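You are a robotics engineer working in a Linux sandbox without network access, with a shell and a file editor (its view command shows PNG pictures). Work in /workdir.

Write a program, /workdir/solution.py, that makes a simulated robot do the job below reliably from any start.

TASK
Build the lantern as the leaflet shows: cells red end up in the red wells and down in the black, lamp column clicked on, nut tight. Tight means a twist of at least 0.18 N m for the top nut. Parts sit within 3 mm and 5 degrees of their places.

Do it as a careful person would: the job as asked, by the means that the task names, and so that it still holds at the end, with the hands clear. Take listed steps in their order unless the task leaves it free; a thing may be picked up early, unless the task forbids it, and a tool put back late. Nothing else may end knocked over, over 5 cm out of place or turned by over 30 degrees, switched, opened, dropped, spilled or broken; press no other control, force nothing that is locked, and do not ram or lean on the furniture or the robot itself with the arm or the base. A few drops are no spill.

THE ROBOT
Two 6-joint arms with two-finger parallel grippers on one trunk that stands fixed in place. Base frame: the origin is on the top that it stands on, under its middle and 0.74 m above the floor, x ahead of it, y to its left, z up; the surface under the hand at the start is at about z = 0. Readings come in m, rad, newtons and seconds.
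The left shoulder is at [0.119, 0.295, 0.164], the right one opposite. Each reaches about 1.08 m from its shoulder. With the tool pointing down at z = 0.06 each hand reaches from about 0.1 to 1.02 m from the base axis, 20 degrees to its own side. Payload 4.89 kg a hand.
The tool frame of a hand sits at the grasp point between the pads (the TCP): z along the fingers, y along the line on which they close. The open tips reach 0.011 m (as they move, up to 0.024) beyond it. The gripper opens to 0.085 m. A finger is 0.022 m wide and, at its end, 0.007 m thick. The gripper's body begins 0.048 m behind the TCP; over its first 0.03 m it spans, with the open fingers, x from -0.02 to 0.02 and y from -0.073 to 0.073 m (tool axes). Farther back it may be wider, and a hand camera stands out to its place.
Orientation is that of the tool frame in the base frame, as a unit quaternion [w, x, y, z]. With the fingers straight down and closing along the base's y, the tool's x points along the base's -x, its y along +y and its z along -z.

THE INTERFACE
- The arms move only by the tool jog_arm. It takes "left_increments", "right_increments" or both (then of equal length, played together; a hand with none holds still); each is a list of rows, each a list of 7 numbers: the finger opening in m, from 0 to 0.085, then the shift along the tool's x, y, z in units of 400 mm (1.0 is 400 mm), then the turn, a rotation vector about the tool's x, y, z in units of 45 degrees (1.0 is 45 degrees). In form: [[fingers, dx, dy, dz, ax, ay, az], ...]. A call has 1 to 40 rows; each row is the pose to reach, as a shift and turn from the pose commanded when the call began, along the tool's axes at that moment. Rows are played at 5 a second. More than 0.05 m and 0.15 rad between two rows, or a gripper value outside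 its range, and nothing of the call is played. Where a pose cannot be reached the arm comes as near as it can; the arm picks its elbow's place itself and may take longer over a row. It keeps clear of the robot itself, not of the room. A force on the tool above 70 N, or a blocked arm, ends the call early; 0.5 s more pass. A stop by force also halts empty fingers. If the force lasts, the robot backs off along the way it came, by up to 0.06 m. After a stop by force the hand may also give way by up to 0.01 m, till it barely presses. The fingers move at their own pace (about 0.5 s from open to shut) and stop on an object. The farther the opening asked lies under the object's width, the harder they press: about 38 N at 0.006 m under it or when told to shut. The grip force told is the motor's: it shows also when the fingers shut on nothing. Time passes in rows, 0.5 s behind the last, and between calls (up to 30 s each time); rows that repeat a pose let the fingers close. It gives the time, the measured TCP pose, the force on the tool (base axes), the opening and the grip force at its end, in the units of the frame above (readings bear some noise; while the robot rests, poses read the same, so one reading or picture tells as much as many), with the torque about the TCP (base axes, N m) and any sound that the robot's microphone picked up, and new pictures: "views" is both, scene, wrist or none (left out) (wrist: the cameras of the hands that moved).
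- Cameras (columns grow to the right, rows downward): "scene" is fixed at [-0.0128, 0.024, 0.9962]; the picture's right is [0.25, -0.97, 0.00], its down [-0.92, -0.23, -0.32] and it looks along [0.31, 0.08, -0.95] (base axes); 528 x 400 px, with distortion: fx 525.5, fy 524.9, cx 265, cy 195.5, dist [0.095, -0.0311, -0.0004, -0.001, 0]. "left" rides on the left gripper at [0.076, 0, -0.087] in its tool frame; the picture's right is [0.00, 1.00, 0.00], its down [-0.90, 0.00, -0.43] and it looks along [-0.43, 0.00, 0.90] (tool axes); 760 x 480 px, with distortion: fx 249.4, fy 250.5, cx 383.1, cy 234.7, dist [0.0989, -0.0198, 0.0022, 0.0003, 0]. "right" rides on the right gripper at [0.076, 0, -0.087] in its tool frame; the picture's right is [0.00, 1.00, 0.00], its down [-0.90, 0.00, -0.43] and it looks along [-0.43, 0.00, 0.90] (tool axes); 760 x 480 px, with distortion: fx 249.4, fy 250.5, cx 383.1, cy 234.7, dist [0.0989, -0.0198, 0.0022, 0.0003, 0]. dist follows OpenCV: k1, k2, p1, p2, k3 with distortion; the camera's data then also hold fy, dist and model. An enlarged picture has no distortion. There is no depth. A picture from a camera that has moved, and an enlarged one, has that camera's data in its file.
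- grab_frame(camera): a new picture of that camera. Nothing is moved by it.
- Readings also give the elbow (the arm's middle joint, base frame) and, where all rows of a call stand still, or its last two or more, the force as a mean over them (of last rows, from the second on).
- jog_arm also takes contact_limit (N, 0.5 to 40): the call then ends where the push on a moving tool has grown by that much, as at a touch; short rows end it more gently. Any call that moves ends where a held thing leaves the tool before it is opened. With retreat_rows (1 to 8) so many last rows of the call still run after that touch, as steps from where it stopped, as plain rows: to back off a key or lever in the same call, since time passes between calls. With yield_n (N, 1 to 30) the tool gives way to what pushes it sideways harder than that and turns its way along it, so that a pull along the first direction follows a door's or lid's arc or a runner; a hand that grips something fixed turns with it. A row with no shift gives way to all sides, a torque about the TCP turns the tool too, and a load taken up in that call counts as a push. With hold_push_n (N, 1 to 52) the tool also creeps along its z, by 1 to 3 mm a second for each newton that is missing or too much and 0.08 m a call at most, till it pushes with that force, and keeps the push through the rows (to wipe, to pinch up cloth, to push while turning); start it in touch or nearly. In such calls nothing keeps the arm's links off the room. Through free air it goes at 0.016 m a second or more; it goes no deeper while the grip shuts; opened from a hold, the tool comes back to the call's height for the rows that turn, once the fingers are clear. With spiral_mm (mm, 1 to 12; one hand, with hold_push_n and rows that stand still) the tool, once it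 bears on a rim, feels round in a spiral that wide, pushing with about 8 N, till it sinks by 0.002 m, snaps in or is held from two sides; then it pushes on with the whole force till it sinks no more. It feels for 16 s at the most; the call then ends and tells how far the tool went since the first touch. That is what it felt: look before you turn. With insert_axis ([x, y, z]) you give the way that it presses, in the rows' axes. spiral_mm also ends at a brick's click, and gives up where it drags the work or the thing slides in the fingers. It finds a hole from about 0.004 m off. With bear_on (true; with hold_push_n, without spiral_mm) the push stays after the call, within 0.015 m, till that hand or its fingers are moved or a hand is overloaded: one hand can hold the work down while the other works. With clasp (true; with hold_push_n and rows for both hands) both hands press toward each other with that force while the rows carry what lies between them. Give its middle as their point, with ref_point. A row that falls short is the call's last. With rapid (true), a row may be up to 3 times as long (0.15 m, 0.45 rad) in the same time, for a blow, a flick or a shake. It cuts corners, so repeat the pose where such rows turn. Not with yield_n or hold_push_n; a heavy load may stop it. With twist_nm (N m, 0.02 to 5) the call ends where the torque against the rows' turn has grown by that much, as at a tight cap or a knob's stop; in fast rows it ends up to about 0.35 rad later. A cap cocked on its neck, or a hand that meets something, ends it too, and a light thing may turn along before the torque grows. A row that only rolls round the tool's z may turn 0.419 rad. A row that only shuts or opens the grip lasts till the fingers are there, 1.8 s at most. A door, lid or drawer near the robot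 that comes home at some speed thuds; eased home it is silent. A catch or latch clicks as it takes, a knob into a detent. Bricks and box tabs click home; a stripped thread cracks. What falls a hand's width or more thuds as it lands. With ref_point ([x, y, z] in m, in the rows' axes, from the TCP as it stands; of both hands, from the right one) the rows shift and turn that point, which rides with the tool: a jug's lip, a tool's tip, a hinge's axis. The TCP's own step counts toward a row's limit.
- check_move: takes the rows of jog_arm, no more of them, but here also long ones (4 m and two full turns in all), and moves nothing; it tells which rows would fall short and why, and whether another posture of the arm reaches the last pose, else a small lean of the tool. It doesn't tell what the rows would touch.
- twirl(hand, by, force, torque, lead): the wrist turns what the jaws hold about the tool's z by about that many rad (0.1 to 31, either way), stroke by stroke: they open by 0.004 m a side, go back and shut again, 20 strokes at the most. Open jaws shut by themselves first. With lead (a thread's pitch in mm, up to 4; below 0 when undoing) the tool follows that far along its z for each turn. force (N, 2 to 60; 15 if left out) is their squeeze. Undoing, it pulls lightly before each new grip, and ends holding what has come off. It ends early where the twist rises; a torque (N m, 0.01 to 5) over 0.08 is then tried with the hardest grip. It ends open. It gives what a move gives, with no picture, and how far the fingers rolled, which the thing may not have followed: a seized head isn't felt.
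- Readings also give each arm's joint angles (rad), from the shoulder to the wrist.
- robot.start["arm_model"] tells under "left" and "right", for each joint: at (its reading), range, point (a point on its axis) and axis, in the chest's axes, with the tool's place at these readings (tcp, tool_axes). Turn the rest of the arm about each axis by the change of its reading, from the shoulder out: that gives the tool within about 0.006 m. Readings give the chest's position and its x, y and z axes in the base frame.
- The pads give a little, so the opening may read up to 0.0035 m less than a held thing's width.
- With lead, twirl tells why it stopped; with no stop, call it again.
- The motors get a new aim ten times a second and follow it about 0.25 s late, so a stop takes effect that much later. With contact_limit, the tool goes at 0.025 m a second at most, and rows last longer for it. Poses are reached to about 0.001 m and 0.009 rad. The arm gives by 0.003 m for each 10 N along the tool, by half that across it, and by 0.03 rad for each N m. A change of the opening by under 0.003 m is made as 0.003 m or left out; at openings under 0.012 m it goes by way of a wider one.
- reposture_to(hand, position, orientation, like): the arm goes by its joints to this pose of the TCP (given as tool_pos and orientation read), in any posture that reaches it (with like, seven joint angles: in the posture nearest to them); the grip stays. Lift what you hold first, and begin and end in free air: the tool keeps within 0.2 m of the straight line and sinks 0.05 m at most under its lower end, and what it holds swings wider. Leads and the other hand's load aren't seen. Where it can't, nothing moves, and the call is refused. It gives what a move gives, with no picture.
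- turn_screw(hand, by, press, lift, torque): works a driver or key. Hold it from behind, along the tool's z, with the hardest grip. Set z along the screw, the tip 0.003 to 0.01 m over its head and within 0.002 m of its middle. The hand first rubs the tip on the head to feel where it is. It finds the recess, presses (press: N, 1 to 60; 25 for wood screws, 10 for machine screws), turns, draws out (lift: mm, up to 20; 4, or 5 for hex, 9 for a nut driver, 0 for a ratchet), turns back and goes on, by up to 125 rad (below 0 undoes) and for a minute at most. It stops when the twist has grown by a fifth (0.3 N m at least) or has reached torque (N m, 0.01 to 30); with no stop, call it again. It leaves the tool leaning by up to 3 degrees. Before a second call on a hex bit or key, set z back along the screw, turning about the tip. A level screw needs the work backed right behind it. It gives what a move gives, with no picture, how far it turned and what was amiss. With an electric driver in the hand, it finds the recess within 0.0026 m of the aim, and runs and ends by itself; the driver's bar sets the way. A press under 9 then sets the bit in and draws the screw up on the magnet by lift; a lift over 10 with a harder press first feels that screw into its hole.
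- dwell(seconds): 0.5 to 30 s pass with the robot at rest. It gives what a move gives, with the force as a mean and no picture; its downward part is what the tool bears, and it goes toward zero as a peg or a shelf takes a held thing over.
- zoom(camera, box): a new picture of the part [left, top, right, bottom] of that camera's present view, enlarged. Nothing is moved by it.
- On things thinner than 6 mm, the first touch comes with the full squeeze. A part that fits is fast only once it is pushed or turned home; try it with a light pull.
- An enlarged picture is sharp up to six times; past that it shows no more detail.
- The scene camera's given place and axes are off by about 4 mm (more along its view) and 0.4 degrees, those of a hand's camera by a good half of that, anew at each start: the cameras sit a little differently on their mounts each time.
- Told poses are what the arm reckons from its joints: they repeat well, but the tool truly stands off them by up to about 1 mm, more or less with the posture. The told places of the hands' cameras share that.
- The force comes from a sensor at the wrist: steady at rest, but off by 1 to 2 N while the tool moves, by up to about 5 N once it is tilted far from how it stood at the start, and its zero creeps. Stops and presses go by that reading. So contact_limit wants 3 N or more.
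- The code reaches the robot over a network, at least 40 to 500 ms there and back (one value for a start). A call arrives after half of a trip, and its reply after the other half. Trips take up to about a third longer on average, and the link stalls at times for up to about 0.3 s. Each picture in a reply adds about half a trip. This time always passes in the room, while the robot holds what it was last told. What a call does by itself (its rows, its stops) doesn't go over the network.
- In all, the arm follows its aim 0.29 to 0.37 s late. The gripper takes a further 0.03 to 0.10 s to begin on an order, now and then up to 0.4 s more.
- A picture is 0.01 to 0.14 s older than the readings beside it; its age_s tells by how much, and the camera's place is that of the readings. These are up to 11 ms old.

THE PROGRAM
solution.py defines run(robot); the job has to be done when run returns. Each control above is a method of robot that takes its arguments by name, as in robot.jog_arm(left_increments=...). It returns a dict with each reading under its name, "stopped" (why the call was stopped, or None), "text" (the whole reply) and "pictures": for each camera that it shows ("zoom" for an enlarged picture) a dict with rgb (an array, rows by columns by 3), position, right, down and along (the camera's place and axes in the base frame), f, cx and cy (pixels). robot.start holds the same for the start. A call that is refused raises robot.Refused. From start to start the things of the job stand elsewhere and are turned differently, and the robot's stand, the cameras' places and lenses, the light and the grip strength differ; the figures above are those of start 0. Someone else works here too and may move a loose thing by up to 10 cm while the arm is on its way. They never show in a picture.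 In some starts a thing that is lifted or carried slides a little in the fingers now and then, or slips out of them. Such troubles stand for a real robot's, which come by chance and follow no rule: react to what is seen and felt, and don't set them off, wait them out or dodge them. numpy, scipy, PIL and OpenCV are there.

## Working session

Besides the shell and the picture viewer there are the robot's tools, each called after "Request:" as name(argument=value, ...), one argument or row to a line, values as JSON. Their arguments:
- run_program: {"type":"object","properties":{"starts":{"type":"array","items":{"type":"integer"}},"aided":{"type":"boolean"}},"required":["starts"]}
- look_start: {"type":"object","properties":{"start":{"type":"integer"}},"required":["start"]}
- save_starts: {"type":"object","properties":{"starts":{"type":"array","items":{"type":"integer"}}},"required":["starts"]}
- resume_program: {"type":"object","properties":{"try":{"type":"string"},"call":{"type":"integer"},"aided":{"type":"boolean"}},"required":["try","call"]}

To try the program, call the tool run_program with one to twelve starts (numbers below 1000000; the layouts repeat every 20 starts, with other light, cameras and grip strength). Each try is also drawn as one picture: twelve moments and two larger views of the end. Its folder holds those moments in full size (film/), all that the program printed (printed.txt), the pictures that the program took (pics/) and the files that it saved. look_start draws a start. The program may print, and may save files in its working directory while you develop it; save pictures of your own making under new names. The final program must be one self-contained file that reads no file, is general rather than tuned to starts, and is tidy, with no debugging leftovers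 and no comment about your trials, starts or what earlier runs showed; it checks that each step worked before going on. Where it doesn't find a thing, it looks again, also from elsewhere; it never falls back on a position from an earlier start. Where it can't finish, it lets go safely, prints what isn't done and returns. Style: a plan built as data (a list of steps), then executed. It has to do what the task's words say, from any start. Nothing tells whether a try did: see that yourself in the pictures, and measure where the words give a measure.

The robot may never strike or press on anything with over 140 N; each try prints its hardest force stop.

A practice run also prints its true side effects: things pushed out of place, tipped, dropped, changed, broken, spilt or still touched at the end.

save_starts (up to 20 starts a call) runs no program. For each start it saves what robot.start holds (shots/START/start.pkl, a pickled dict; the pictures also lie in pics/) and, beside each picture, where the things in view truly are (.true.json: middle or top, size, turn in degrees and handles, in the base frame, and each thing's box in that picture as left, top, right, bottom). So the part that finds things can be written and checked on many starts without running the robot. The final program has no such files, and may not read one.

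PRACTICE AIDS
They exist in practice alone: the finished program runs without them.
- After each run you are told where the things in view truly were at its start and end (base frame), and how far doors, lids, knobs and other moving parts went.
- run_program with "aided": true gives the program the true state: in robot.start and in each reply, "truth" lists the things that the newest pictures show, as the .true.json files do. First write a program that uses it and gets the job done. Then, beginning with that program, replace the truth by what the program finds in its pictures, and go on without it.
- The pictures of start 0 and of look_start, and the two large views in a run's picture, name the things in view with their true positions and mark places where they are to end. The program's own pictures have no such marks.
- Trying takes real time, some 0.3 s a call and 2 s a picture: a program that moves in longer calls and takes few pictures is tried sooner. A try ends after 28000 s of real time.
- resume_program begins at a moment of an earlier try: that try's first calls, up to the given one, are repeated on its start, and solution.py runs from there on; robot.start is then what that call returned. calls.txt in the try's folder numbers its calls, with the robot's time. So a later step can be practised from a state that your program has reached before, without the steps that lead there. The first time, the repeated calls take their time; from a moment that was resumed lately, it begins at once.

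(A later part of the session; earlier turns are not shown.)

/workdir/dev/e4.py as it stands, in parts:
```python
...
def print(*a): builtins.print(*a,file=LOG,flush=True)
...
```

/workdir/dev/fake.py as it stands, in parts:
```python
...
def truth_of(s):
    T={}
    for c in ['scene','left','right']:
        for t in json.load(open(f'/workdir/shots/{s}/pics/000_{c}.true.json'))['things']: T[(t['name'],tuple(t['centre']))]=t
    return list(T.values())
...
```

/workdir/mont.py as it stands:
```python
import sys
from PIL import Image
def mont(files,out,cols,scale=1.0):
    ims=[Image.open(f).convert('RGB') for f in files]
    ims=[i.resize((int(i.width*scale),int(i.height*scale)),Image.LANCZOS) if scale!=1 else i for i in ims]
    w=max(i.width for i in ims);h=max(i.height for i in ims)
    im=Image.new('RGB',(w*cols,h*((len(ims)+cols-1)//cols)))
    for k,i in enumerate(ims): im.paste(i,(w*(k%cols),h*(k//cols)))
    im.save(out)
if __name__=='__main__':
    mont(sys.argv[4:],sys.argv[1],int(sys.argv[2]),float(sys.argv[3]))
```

```bash
cd /workdir && cat dev/m1.py dev/fake.py dev/t3.py dev/base.py
```

```text
exec(open('dev/base.py').read())
from PIL import Image
from scipy.optimize import least_squares
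D=pickle.load(open('runs/005_start15/D.pkl','rb'))
def cam(pic,c):
    A=np.stack([pic['right'],pic['down'],pic['along']],1); u,_,v=np.linalg.svd(A);A=u@v
    return pic['position']+A@c[:3], A@Ro.from_rotvec(c[3:]).as_matrix()
def proj(pic,c,P):
    o,A=cam(pic,c); X=(P-o)@A
    return X[:,:2]/X[:,2:]*pic['f']+[pic['cx'],pic['cy']]
def feat(pic,k):
    im=cv2.GaussianBlur(pic['rgb'].astype(np.float32),(0,0),0.8)
    return {'red':im[...,0]-im[...,1],'green':im[...,1]-im[...,0],'lum':im.mean(2),'G':im[...,1]}[k]
def circ(c,r,a): return np.c_[c[0]+r*np.cos(a),c[1]+r*np.sin(a),c[2]+0*a]
def edges(pic,c,cen,r,k,sign,w,a=np.linspace(0,2*np.pi,120,endpoint=False)):
    u=proj(pic,c,circ(cen,r,a));t=proj(pic,c,circ(cen,r,a+1e-3))-u;n=np.c_[t[:,1],-t[:,0]];n/=np.linalg.norm(n,axis=1)[:,None]
    o=proj(pic,c,circ(cen,r+1e-3,a))-u; n*=np.sign((n*o).sum(1))[:,None]
    s=np.arange(-w-1,w+1.01,0.5)
    U=(u[:,None]+s[None,:,None]*n[:,None]).astype(np.float32)
    v=cv2.remap(feat(pic,k),U[...,0],U[...,1],cv2.INTER_LINEAR,borderMode=cv2.BORDER_REPLICATE)
    g=(v[:,:-2]-v[:,2:]); g=g*sign if sign else abs(g)
    i=g[:,1:-1].argmax(1)+1;j=np.arange(len(a))
    y0,y1,y2=g[j,i-1],g[j,i],g[j,i+1]
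    off=s[i+1]+0.5*np.clip(0.5*(y0-y2)/np.minimum(y0-2*y1+y2,-1e-6),-1,1)
    ok=(y1>1.5)&(u>3).all(1)&(u<[755,475]).all(1)
    return a[ok],(u+off[:,None]*n)[ok],n[ok]
cal={}
def model(x):
    bx,by,yaw,Rw,zw,ro,rs,zs=x[:8]
    return [([bx+s*Rw*np.cos(yaw),by+s*Rw*np.sin(yaw),zw],ro,'red',1) for s in(1,-1)]
for hand in ['right','left']:
    V=[d['zoom'] for d in D if d['tag']=='base' and d['hand']==hand]
    x=np.r_[0.344,-0.032,np.radians(76),0.0294,0.038,0.0171,0.056,0.036,np.zeros(6)]
    for w in [20,10,5,3,3]:
        E=[[edges(p,x[8:],c,r,k,s,w) for c,r,k,s in model(x)] for p in V]
        def res(x,split=False):
            out=[np.concatenate([((proj(p,x[8:],circ(c,r,a))-u)*n).sum(1) for (c,r,k,s),(a,u,n) in zip(model(x),e)]) for p,e in zip(V,E)]
            return out if split else np.concatenate(out)
        x=least_squares(res,x,loss='cauchy',f_scale=max(0.5,w/8),x_scale=1e-3).x
    print(hand,x[:2]*1000,np.degrees(x[2]),x[3:6]*1000,'cam',x[8:11]*1000,np.degrees(x[11:]),[round(float(np.median(abs(r))),2) for r in res(x,True)])
    cal[hand]=x
    for p,e in zip(V,E):
        def r1(d):
            y=x.copy();y[:2]+=d[:2];y[4]+=d[2];y[2]+=d[3]
            return np.concatenate([((proj(p,y[8:],circ(c,r,a))-u)*n).sum(1) for (c,r,k,s),(a,u,n) in zip(model(y),e)])
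        o=least_squares(r1,np.zeros(4),loss='cauchy',f_scale=.5,x_scale=1e-3)
        print('   ',o.x*1000,np.median(abs(o.fun)))
pickle.dump(cal,open('cal15.pkl','wb'))
import pickle,json,numpy as np
from scipy.spatial.transform import Rotation as Ro
def truth_of(s):
    T={}
    for c in ['scene','left','right']:
        for t in json.load(open(f'/workdir/shots/{s}/pics/000_{c}.true.json'))['things']: T[(t['name'],tuple(t['centre']))]=t
    return list(T.values())
class Fake:
    Refused=type('Refused',(Exception,),{})
    def __init__(s,n,G):
        s.start=pickle.load(open(f'/workdir/shots/{n}/start.pkl','rb'));s.start['truth']=truth_of(n);s.st=dict(s.start);s.G=G;s.rows=0;s.calls=0
        s.K={h:G['Kinematics'](s.start['arm_model'][h],s.start['chest position']) for h in('left','right')}
    def pose(s,h):
        q=s.st[h+'_orientation'];return np.array(s.st[h+'_tool_pos']),Ro.from_quat([*q[1:],q[0]]).as_matrix()
    def jog_arm(s,**k):
        s.calls+=1
        for h in('left','right'):
            rows=k.get(h+'_increments')
            if rows is None: continue
            assert 1<=len(rows)<=40; s.rows+=len(rows)
            p,R=s.pose(h);lp,lR=p,R
            for r in rows:
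                np_=p+R@np.array(r[1:4])*0.4;nR=R@Ro.from_rotvec(np.array(r[4:])*np.pi/4).as_matrix()
                assert np.linalg.norm(np_-lp)<0.05 and Ro.from_matrix(lR.T@nR).magnitude()<0.15,(np.linalg.norm(np_-lp),Ro.from_matrix(lR.T@nR).magnitude())
                lp,lR=np_,nR
            q=s.K[h].inverse(lp[None],lR[None])[0];assert not np.isnan(q).any()
            x=Ro.from_matrix(lR).as_quat()
            s.st=dict(s.st,**{h+'_tool_pos':list(lp),h+'_orientation':[x[3],*x[:3]],h+'_joint angles':[q[0],q[1],0,*q[2:]],h+'_finger_gap':rows[-1][0]},stopped=None)
        return s.st
    def zoom(s,camera,box):
        assert 0<=box[0]<box[2]<=760 and 0<=box[1]<box[3]<=480,box
        p,R=s.pose(camera);A=R@s.G['CAMERA_AXES'];z=760/(box[2]-box[0])
        return dict(pictures=dict(zoom=dict(rgb=np.zeros((480,760,3),np.uint8),position=p+R@s.G['CAMERA_PLACE'],right=A[:,0],down=A[:,1],along=A[:,2],f=249.4*z,cx=(383-box[0])*z,cy=(235-box[1])*z)))
    def grab_frame(s,camera): return dict(truth=s.start['truth'])
if __name__=='__main__':
    import sys,runpy,os
    os.makedirs('/tmp/fk',exist_ok=True);os.chdir('/tmp/fk')
    for n in map(int,sys.argv[1:]):
        G=runpy.run_path('/workdir/solution.py');f=Fake(n,G);G['run'](f);print(n,f.calls,f.rows,[l for l in open('log.txt') if 'arm' in l])
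import glob,pickle,time
for f in sorted(glob.glob('src/[1-4]*.py')): exec(open(f).read())
np.set_printoptions(precision=1,suppress=True,linewidth=200)
NAMES={'base':'lantern base','cell':'lantern cell','cover':'cell cover','lamp column':'lamp column','reflector':'reflector cone','globe':'lantern globe','hood':'lantern hood','nut':'top nut'}
for f in sorted(glob.glob('runs/008*/D.pkl')):
    D,T=pickle.load(open(f,'rb'));print(f)
    for d in D:
        v=View(d['pic'],np.zeros(6),d['screens'])
        if d['tag']=='wide':
            t=time.time();out=[]
            for sl in [0.51]:
                c=v.search(LEAFLET_EDGES,[upright(0.52,y,0,np.radians(a)) for a in range(-30,31,2) for y in (-0.2,0,0.2)],np.array([[x,y,0] for x in np.arange(-0.2,0.2,0.006) for y in np.arange(-0.1,0.1,0.008)]),0.008)[0]
            tr=[t for t in T if 'leaflet' in t['name']]
            print(' leaflet',round(c[0],2),(c[1].to_base(X*0.0965))*1000,np.degrees(rotvec_of(c[1].R)[2]).round(),[(t['centre'],t['yaw']+90) for t in tr],round(time.time()-t,1))
        if d['tag']!='survey': continue
        t=time.time();o=''
        for P in [BASE,CELL,COLUMN,REFLECTOR,NUT] if d['hand']=='left' else [BASE,COVER,GLOBE,HOOD]:
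            E=BASE_ROUND if P is BASE else P.edges
            o+=' | '+P.name
            for sc,pose in scan(v,E,0 if P is BASE else 0.006,6 if P is CELL else 3):
                s=v.fit(E,pose,vec(.005,.005,.002,.002,.002,.01))
                e=min(norm(s.pose.p[:2]-t['centre'][:2]) for t in T if t['name']==NAMES[P.name])
                o+=f" {'*' if e<0.01 else ''}{sc:.2f}/{s.share:.2f}"
        print(o,round(time.time()-t,1))
import pickle
import numpy as np, cv2
from scipy.spatial.transform import Rotation as Ro
np.set_printoptions(precision=4,suppress=True,linewidth=200)
def Rq(q): return Ro.from_quat([q[1],q[2],q[3],q[0]]).as_matrix()
def Rz(a): return Ro.from_rotvec([0,0,a]).as_matrix()
def Ry(a): return Ro.from_rotvec([0,a,0]).as_matrix()
def Rx(a): return Ro.from_rotvec([a,0,0]).as_matrix()
DOWN=np.diag([-1.,1,-1])
def att(az,tilt=0):
    """az: the way the camera faces (deg); tilt>0 leans the fingers that way (camera low)"""
    return Rz(np.radians(az))@Ry(-np.radians(tilt))@DOWN
class H:
    def __init__(s,robot,name):
        s.r=robot;s.n=name;s.st=robot.start;s.g=0.085
        if s.st[name+'_grasp_force']>5: s.g=0.0
    @property
    def p(s): return np.array(s.st[s.n+'_tool_pos'])
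    @property
    def R(s): return Rq(s.st[s.n+'_orientation'])
    @property
    def F(s): return np.array(s.st[s.n+'_contact_force'])
    @property
    def T(s): return np.array(s.st[s.n+'_torque'])
    @property
    def gap(s): return s.st[s.n+'_finger_gap']
    @property
    def q(s): return np.array(s.st[s.n+'_joint angles'])
    def jog(s,rows,**k):
        s.st=s.r.jog_arm(**{s.n+'_increments':[[float(x) for x in r] for r in rows]},**k)
        return s.st
    def go(s,p=None,R=None,step=0.04,astep=0.13,hold=0,**k):
        p=s.p if p is None else np.array(p,float); R=s.R if R is None else R
        while True:
            d=s.R.T@(p-s.p); w=Ro.from_matrix(s.R.T@R).as_rotvec()
            n=int(max(1,np.ceil(np.linalg.norm(d)/step),np.ceil(np.linalg.norm(w)/astep)))
            rows=[[s.g,*(d*i/n/0.4),*(w*i/n/(np.pi/4))] for i in range(1,min(n,36)+1)]
            rows+=[rows[-1]]*hold
            r=s.jog(rows,**k)
            if n<=36 or r['stopped']: break
        print(s.n,'go',p,'at',s.p,'aerr',Ro.from_matrix(R.T@s.R).as_rotvec(),'F',s.F,'T',s.T,'q',s.q,'gap',s.gap,r['stopped'])
        return r
    def grip(s,g):
        s.g=g; r=s.jog([[g,0,0,0,0,0,0]]*2); print(s.n,'grip',g,s.gap,r[s.n+'_grasp_force'],s.F,r['stopped']); return r
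    def pic(s): return s.r.grab_frame(camera=s.n)['pictures'][s.n]
def project(pic,P):
    P=np.atleast_2d(P)-pic['position']
    c=np.stack([P@pic['right'],P@pic['down'],P@pic['along']],-1)
    x=c[:,0]/c[:,2];y=c[:,1]/c[:,2]
    if 'dist' in pic:
        k1,k2,p1,p2,k3=pic['dist'];r2=x*x+y*y;f=1+k1*r2+k2*r2*r2+k3*r2**3
        x,y=x*f+2*p1*x*y+p2*(r2+2*x*x),y*f+p1*(r2+2*y*y)+2*p2*x*y
    return np.stack([pic['f']*x+pic['cx'],pic.get('fy',pic['f'])*y+pic['cy']],-1)
def zoom_at(robot,pic,cam,P,z):
    u=project(pic,P)[0];h,w=pic['rgb'].shape[:2];a,b=w/z/2,h/z/2
    u=np.clip(u,[a,b],[w-a,h-b])
    return robot.zoom(camera=cam,box=[float(u[0]-a),float(u[1]-b),float(u[0]+a),float(u[1]+b)])['pictures']['zoom']
def truth(r,name): return [t for t in r['truth'] if t['name']==name]
```

View /workdir/start0/pics/000_scene.png

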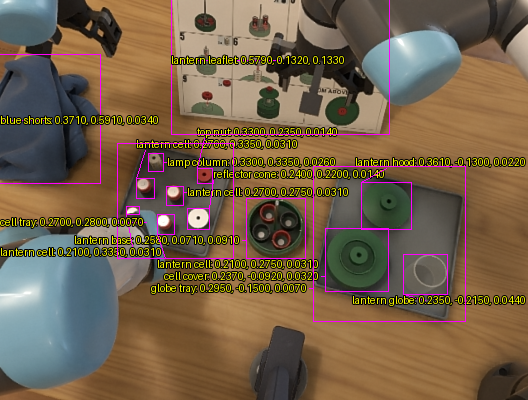

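```bash
cd /workdir && ls runs/005_start15 runs/005_start15/pics | head -80; ls runs/008_start0 runs/008_start0/film; cat runs/008_start0/log.txt; python3 - <<'E'
import pickle
D,T=pickle.load(open('runs/008_start0/D.pkl','rb'))
for t in T: print(t)
E
nproc; free -g
```

```text
runs/005_start15:
D.pkl
calls.txt
film
film.png
log.txt
pics
printed.txt
solution.py

runs/005_start15/pics:
000_left.json
000_left.png
000_right.json
000_right.png
000_scene.json
000_scene.png
004_right.json
004_right.png
005_zoom.json
005_zoom.png
009_right.json
009_right.png
010_zoom.json
010_zoom.png
014_right.json
014_right.png
015_zoom.json
015_zoom.png
019_right.json
019_right.png
020_zoom.json
020_zoom.png
024_right.json
024_right.png
025_zoom.json
025_zoom.png
028_right.json
028_right.png
030_zoom.json
030_zoom.png
034_right.json
034_right.png
035_zoom.json
035_zoom.png
039_right.json
039_right.png
040_zoom.json
040_zoom.png
043_right.json
043_right.png
044_zoom.json
044_zoom.png
048_right.json
048_right.png
049_zoom.json
049_zoom.png
056_right.json
056_right.png
057_zoom.json
057_zoom.png
063_right.json
063_right.png
064_zoom.json
064_zoom.png
071_left.json
071_left.png
072_zoom.json
072_zoom.png
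075_left.json
075_left.png
076_zoom.json
076_zoom.png
080_left.json
080_left.png
081_zoom.json
081_zoom.png
085_left.json
085_left.png
086_zoom.json
runs/008_start0:
D.pkl
calls.txt
film
film.png
log.txt
pics
printed.txt
solution.py

runs/008_start0/film:
00_0s.png
01_6s.png
02_12s.png
03_20s.png
04_25s.png
05_32s.png
06_32s.png
07_38s.png
08_45s.png
09_51s.png
10_57s.png
11_60s.png
left [0.2794 0.1973 0.6255] [ 0.351 -0.201  0.951  0.75   1.573  0.349] 2.2527856826782227
right [ 0.2796 -0.1966  0.6258] [ 0.353 -0.199  0.949  0.75   1.569  0.353] 2.6008174419403076
left 0 3.4618101119995117
left -90.0 3.6892173290252686
left -160.0 3.6967668533325195
left 80.0 7.502649784088135
left 0 3.3921866416931152
right 0 3.3100547790527344
right 90.0 3.981724500656128
right 160.0 3.4574270248413086
right -80.0 7.550262212753296
right 0 3.3904783725738525
{'name': 'lantern base', 'centre': [0.258, 0.071, 0.091], 'size': [0.112, 0.112, 0.181], 'yaw': -7.0, 'tilt': 0, 'foot_top_z': [0.0, 0.181]}
{'name': 'lantern cell', 'centre': [0.21, 0.335, 0.031], 'size': [0.026, 0.026, 0.05], 'yaw': 180.0, 'tilt': 0, 'foot_top_z': [0.006, 0.056]}
{'name': 'lantern cell', 'centre': [0.21, 0.275, 0.031], 'size': [0.026, 0.026, 0.05], 'yaw': 180.0, 'tilt': 0, 'foot_top_z': [0.006, 0.056]}
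{'name': 'lantern cell', 'centre': [0.27, 0.335, 0.031], 'size': [0.026, 0.026, 0.05], 'yaw': 180.0, 'tilt': 0, 'foot_top_z': [0.006, 0.056]}
{'name': 'lantern cell', 'centre': [0.27, 0.275, 0.031], 'size': [0.026, 0.026, 0.05], 'yaw': 180.0, 'tilt': 0, 'foot_top_z': [0.006, 0.056]}
{'name': 'cell cover', 'centre': [0.237, -0.092, 0.032], 'size': [0.112, 0.112, 0.052], 'yaw': 180.0, 'tilt': 0, 'foot_top_z': [0.006, 0.058]}
{'name': 'reflector cone', 'centre': [0.24, 0.22, 0.014], 'size': [0.04, 0.04, 0.016], 'yaw': 180.0, 'tilt': 0, 'foot_top_z': [0.006, 0.022]}
{'name': 'lantern globe', 'centre': [0.235, -0.215, 0.044], 'size': [0.058, 0.057, 0.075], 'yaw': 180.0, 'tilt': 0, 'foot_top_z': [0.006, 0.081]}
{'name': 'lantern hood', 'centre': [0.361, -0.13, 0.022], 'size': [0.096, 0.094, 0.031], 'yaw': 180.0, 'tilt': 0, 'foot_top_z': [0.006, 0.037]}
{'name': 'lamp column', 'centre': [0.33, 0.335, 0.026], 'size': [0.022, 0.021, 0.04], 'yaw': 180.0, 'tilt': 0, 'foot_top_z': [0.006, 0.046]}
{'name': 'top nut', 'centre': [0.33, 0.235, 0.014], 'size': [0.03, 0.03, 0.015], 'yaw': 180.0, 'tilt': 0, 'foot_top_z': [0.006, 0.021]}
2
               total        used        free      shared  buff/cache   available
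Mem:               3           0           3           0           0           3
Swap:              0           0           0
```

```bash
cd /workdir && python3 - <<'E'
import pickle
from PIL import Image
D=pickle.load(open('runs/005_start15/D.pkl','rb'))
for i,d in enumerate(D): print(i,d['tag'],d['hand'])
E
ls runs/005_start15/pics/*zoom.png | tr '\n' ' '; ls runs/003_start15/pics runs/004_start15/pics | grep png | tr '\n' ' '
```

```text
0 base right
1 base right
2 base right
3 base right
4 base right
5 base right
6 base right
7 base right
8 base right
9 base right
10 baseside right
11 hood right
12 base left
13 base left
14 base left
15 base left
16 base left
17 base left
18 base left
19 base left
20 base left
21 base left
22 cover left
23 globe left
24 hand right
25 hand right
26 hand right
27 hand right
28 cone right
29 cone right
30 nut right
31 column right
32 cell right
runs/005_start15/pics/005_zoom.png runs/005_start15/pics/010_zoom.png runs/005_start15/pics/015_zoom.png runs/005_start15/pics/020_zoom.png runs/005_start15/pics/025_zoom.png runs/005_start15/pics/030_zoom.png runs/005_start15/pics/035_zoom.png runs/005_start15/pics/040_zoom.png runs/005_start15/pics/044_zoom.png runs/005_start15/pics/049_zoom.png runs/005_start15/pics/057_zoom.png runs/005_start15/pics/064_zoom.png runs/005_start15/pics/072_zoom.png runs/005_start15/pics/076_zoom.png runs/005_start15/pics/081_zoom.png runs/005_start15/pics/086_zoom.png runs/005_start15/pics/091_zoom.png runs/005_start15/pics/096_zoom.png runs/005_start15/pics/101_zoom.png runs/005_start15/pics/106_zoom.png runs/005_start15/pics/110_zoom.png runs/005_start15/pics/115_zoom.png runs/005_start15/pics/124_zoom.png runs/005_start15/pics/128_zoom.png runs/005_start15/pics/136_zoom.png runs/005_start15/pics/142_zoom.png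 runs/005_start15/pics/148_zoom.png runs/005_start15/pics/153_zoom.png runs/005_start15/pics/161_zoom.png runs/005_start15/pics/166_zoom.png runs/005_start15/pics/167_zoom.png runs/005_start15/pics/168_zoom.png runs/005_start15/pics/169_zoom.png 000_left.png 000_right.png 000_scene.png 001_zoom.png 002_zoom.png 003_zoom.png 004_zoom.png 000_left.png 000_right.png 000_scene.png 003_right.png 004_zoom.png 005_zoom.png 006_zoom.png 010_right.png 011_zoom.png 015_right.png 016_zoom.png 017_zoom.png 021_left.png 022_zoom.png 023_zoom.png 024_zoom.png 025_zoom.png 028_right.png 030_right.png 033_right.png 
```

```bash
cd /workdir && P=runs/005_start15/pics; python3 mont.py m.png 3 0.8 $P/005_zoom.png $P/025_zoom.png $P/057_zoom.png $P/064_zoom.png $P/124_zoom.png $P/128_zoom.png $P/166_zoom.png $P/167_zoom.png $P/168_zoom.png $P/169_zoom.png $P/136_zoom.png $P/148_zoom.png
```

```text
(no output)
```

View /workdir/m.png

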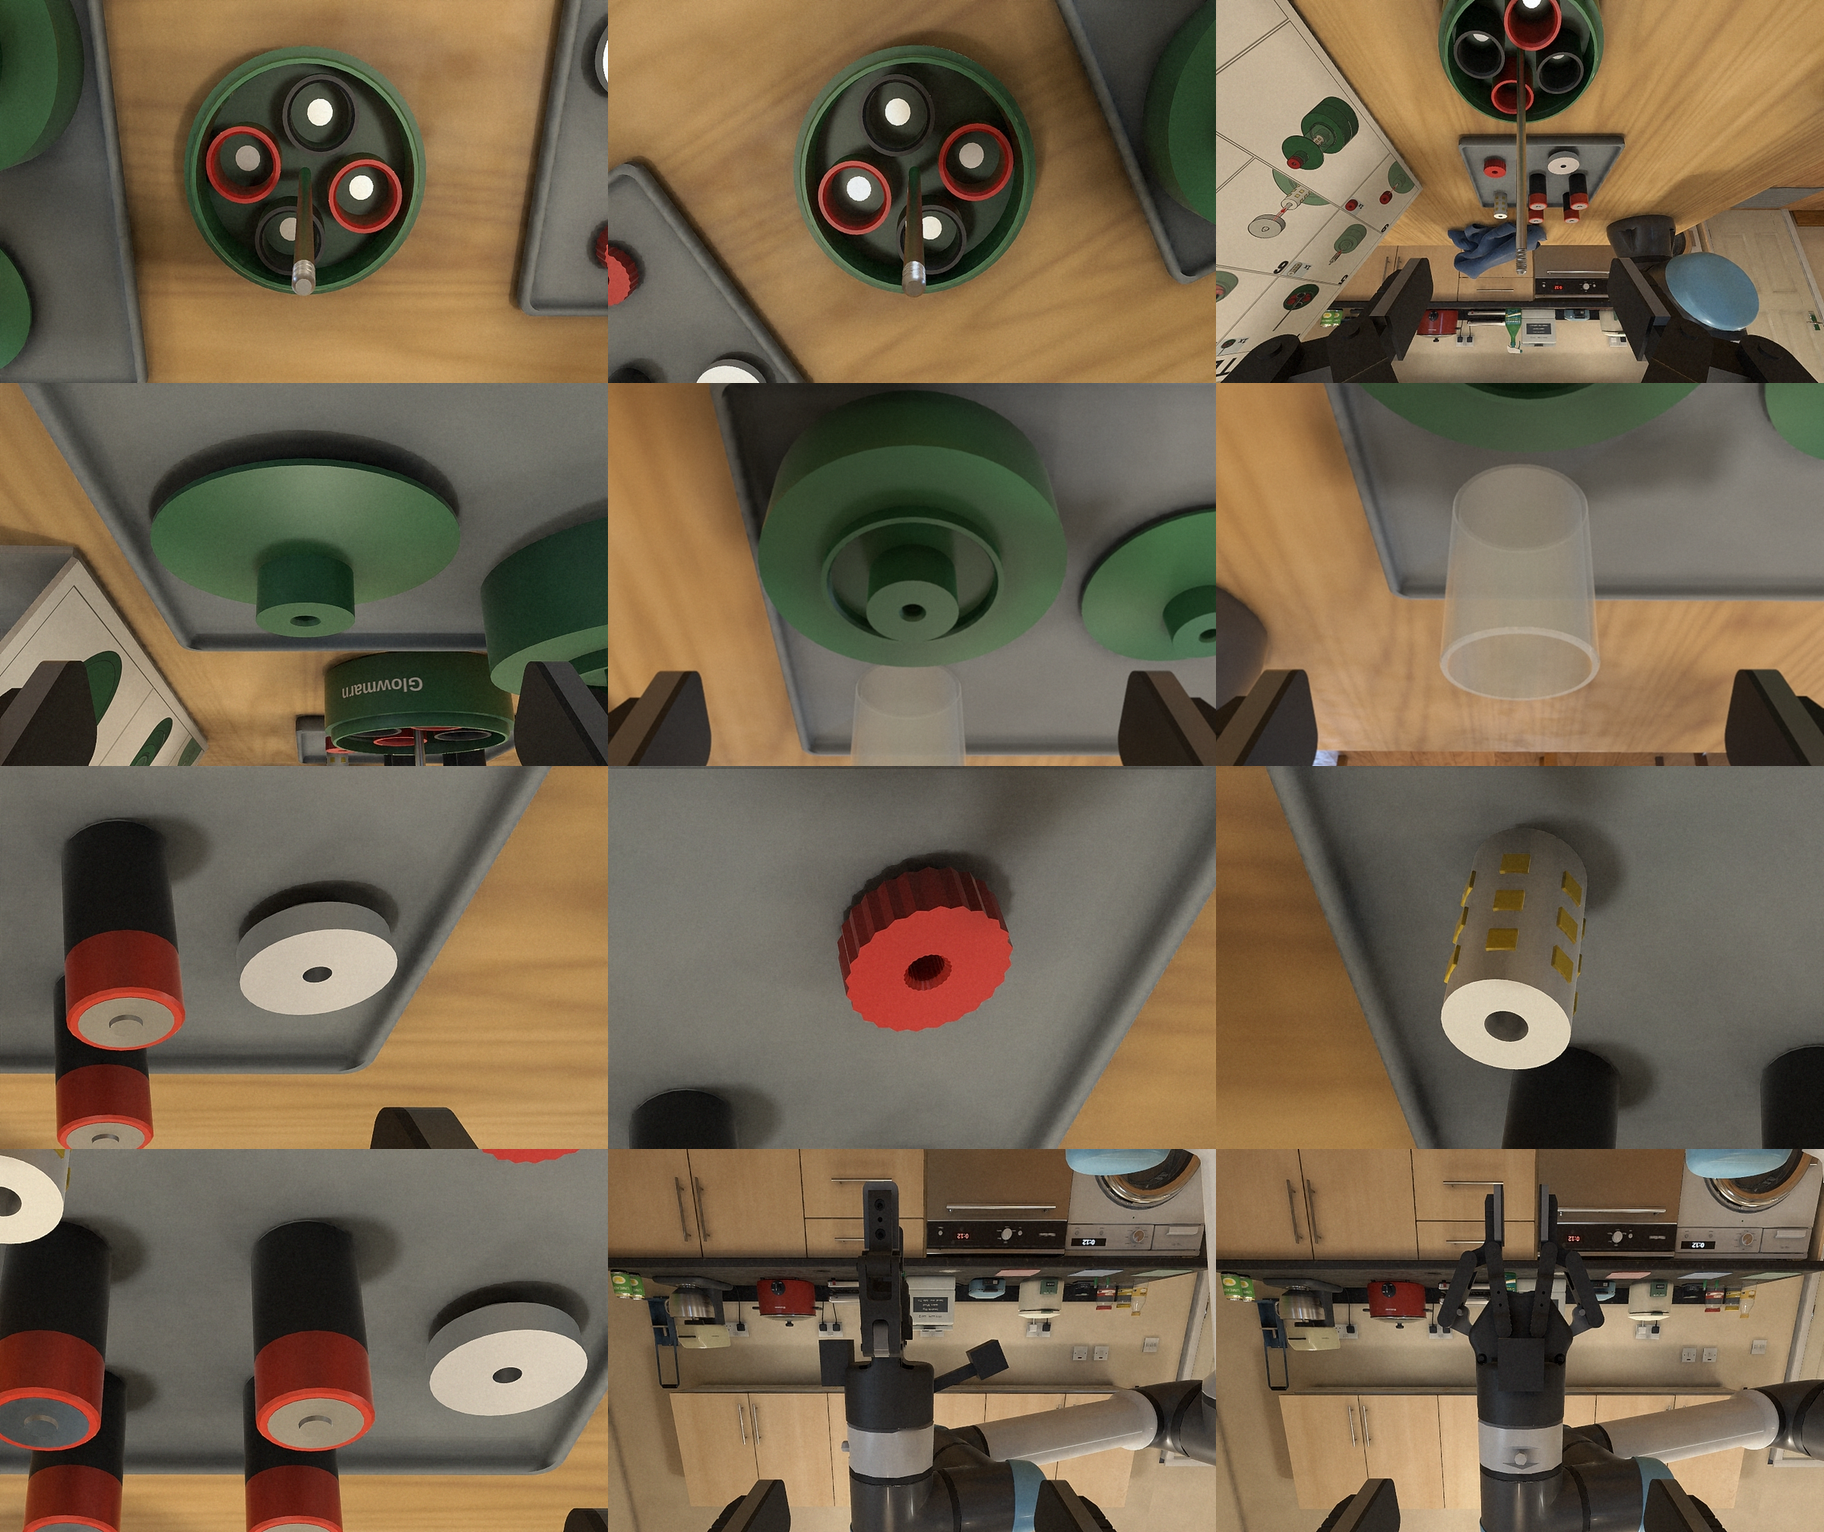

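```bash
cd /workdir && python3 - <<'E'
import sys;sys.path.insert(0,'dev')
from fake import truth_of
import numpy as np,pickle
for s in range(20):
    T=truth_of(s);o=''
    trays=[t for t in T if 'tray' in t['name']]
    for t in T:
        if t['name'] in('top nut','reflector cone','lamp column','lantern hood','cell cover','lantern globe'):
            best=None
            for tr in trays:
                a=np.radians(tr['yaw']);d=np.array(t['centre'][:2])-tr['centre'][:2]
                l=np.array([d@[np.cos(a),np.sin(a)],d@[-np.sin(a),np.cos(a)]])
                m=np.array(tr['size'][:2])/2-abs(l)
                if m.min()>0: best=m
            o+=f" {t['name'][-5:]}{None if best is None else (best*1000).round().astype(int)}"
    b=[t for t in T if 'base' in t['name']]
    print(s,o,b and (b[0]['centre'][:2],b[0]['yaw']))
st=pickle.load(open('shots/0/start.pkl','rb'))
print(st['arm_model']['left']['range'],st['arm_model']['right']['range'])
E
```

```text
0  cover[67 67]  cone[35 70] globe[60 65]  hood[105  59] olumn[40 40] p nut[50 40] ([0.258, 0.071], -7.0)
1  cover[67 67]  coneNone globe[60 65]  hood[105  59] olumnNone p nutNone ([0.31, -0.072], 55.0)
2  coverNone  coneNone globeNone  hoodNone olumnNone p nutNone ([0.263, -0.005], -160.0)
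3  cover[67 67]  cone[35 70] globe[60 65]  hood[105  59] olumn[40 40] p nut[50 40] ([0.315, 0.022], 73.0)
4  coverNone  cone[35 70] globeNone  hoodNone olumn[40 40] p nut[50 40] ([0.217, -0.054], -17.0)
5  cover[67 66]  coneNone globe[60 65]  hood[105  60] olumnNone p nutNone ([0.231, 0.049], -177.0)
6  cover[67 67]  cone[35 70] globe[60 65]  hood[105  59] olumn[40 40] p nut[50 40] ([0.252, 0.087], -83.0)
7  cover[67 67]  cone[35 70] globe[60 65]  hood[105  59] olumn[40 40] p nut[50 40] ([0.349, 0.033], 70.0)
8  cover[67 67]  cone[35 70] globe[61 64]  hood[105  59] olumn[40 40] p nut[50 40] ([0.329, 0.026], 33.0)
9  cover[67 67]  cone[35 70] globe[60 65]  hood[105  59] olumn[40 40] p nut[50 40] ([0.185, -0.069], -104.0)
10  cover[67 67]  cone[35 70] globe[60 65]  hood[105  59] olumn[40 40] p nut[50 40] ([0.239, 0.023], 93.0)
11  cover[67 67]  coneNone globe[60 65]  hood[105  59] olumnNone p nutNone ([0.311, -0.009], 120.0)
12  cover[67 67]  cone[35 70] globe[60 65]  hood[105  59] olumn[40 40] p nut[50 40] ([0.278, 0.079], 149.0)
13   coneNone globe[60 65]  hood[104  58] olumnNone p nutNone ([0.347, -0.018], -54.0)
14  cover[66 67]  cone[35 70] globe[60 65]  hood[105  59] olumn[40 40] p nut[50 40] ([0.317, 0.127], -168.0)
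15  cover[67 67]  cone[35 70] globe[60 65]  hood[105  59] olumn[40 40] p nut[50 40] ([0.344, -0.032], 31.0)
16  cover[67 67]  cone[35 70] globe[60 65]  hood[105  59] olumn[40 40] p nut[50 40] ([0.238, 0.046], -73.0)
17  cover[67 67]  cone[35 70] globe[60 65]  hood[105  59] olumn[40 40] p nut[50 40] ([0.233, 0.031], -81.0)
18  cover[67 67]  cone[35 70] globe[60 65]  hood[105  59] olumn[40 40] p nut[50 40] ([0.292, -0.028], 177.0)
19  cover[68 67]  cone[35 70] globe[59 65]  hood[105  60] olumn[40 40] p nut[50 40] ([0.321, 0.042], -101.0)
[[-2.96706, 2.96706], [-1.65806, 1.95477], [0.0, 0.0], [0.03491, 2.86234], [-1.15192, 4.76475], [-2.96706, 2.96706], [-3.05433, 3.05433]] [[-2.96706, 2.96706], [-1.65806, 1.95477], [0.0, 0.0], [0.03491, 2.86234], [-1.15192, 4.76475], [-2.96706, 2.96706], [-3.05433, 3.05433]]
```

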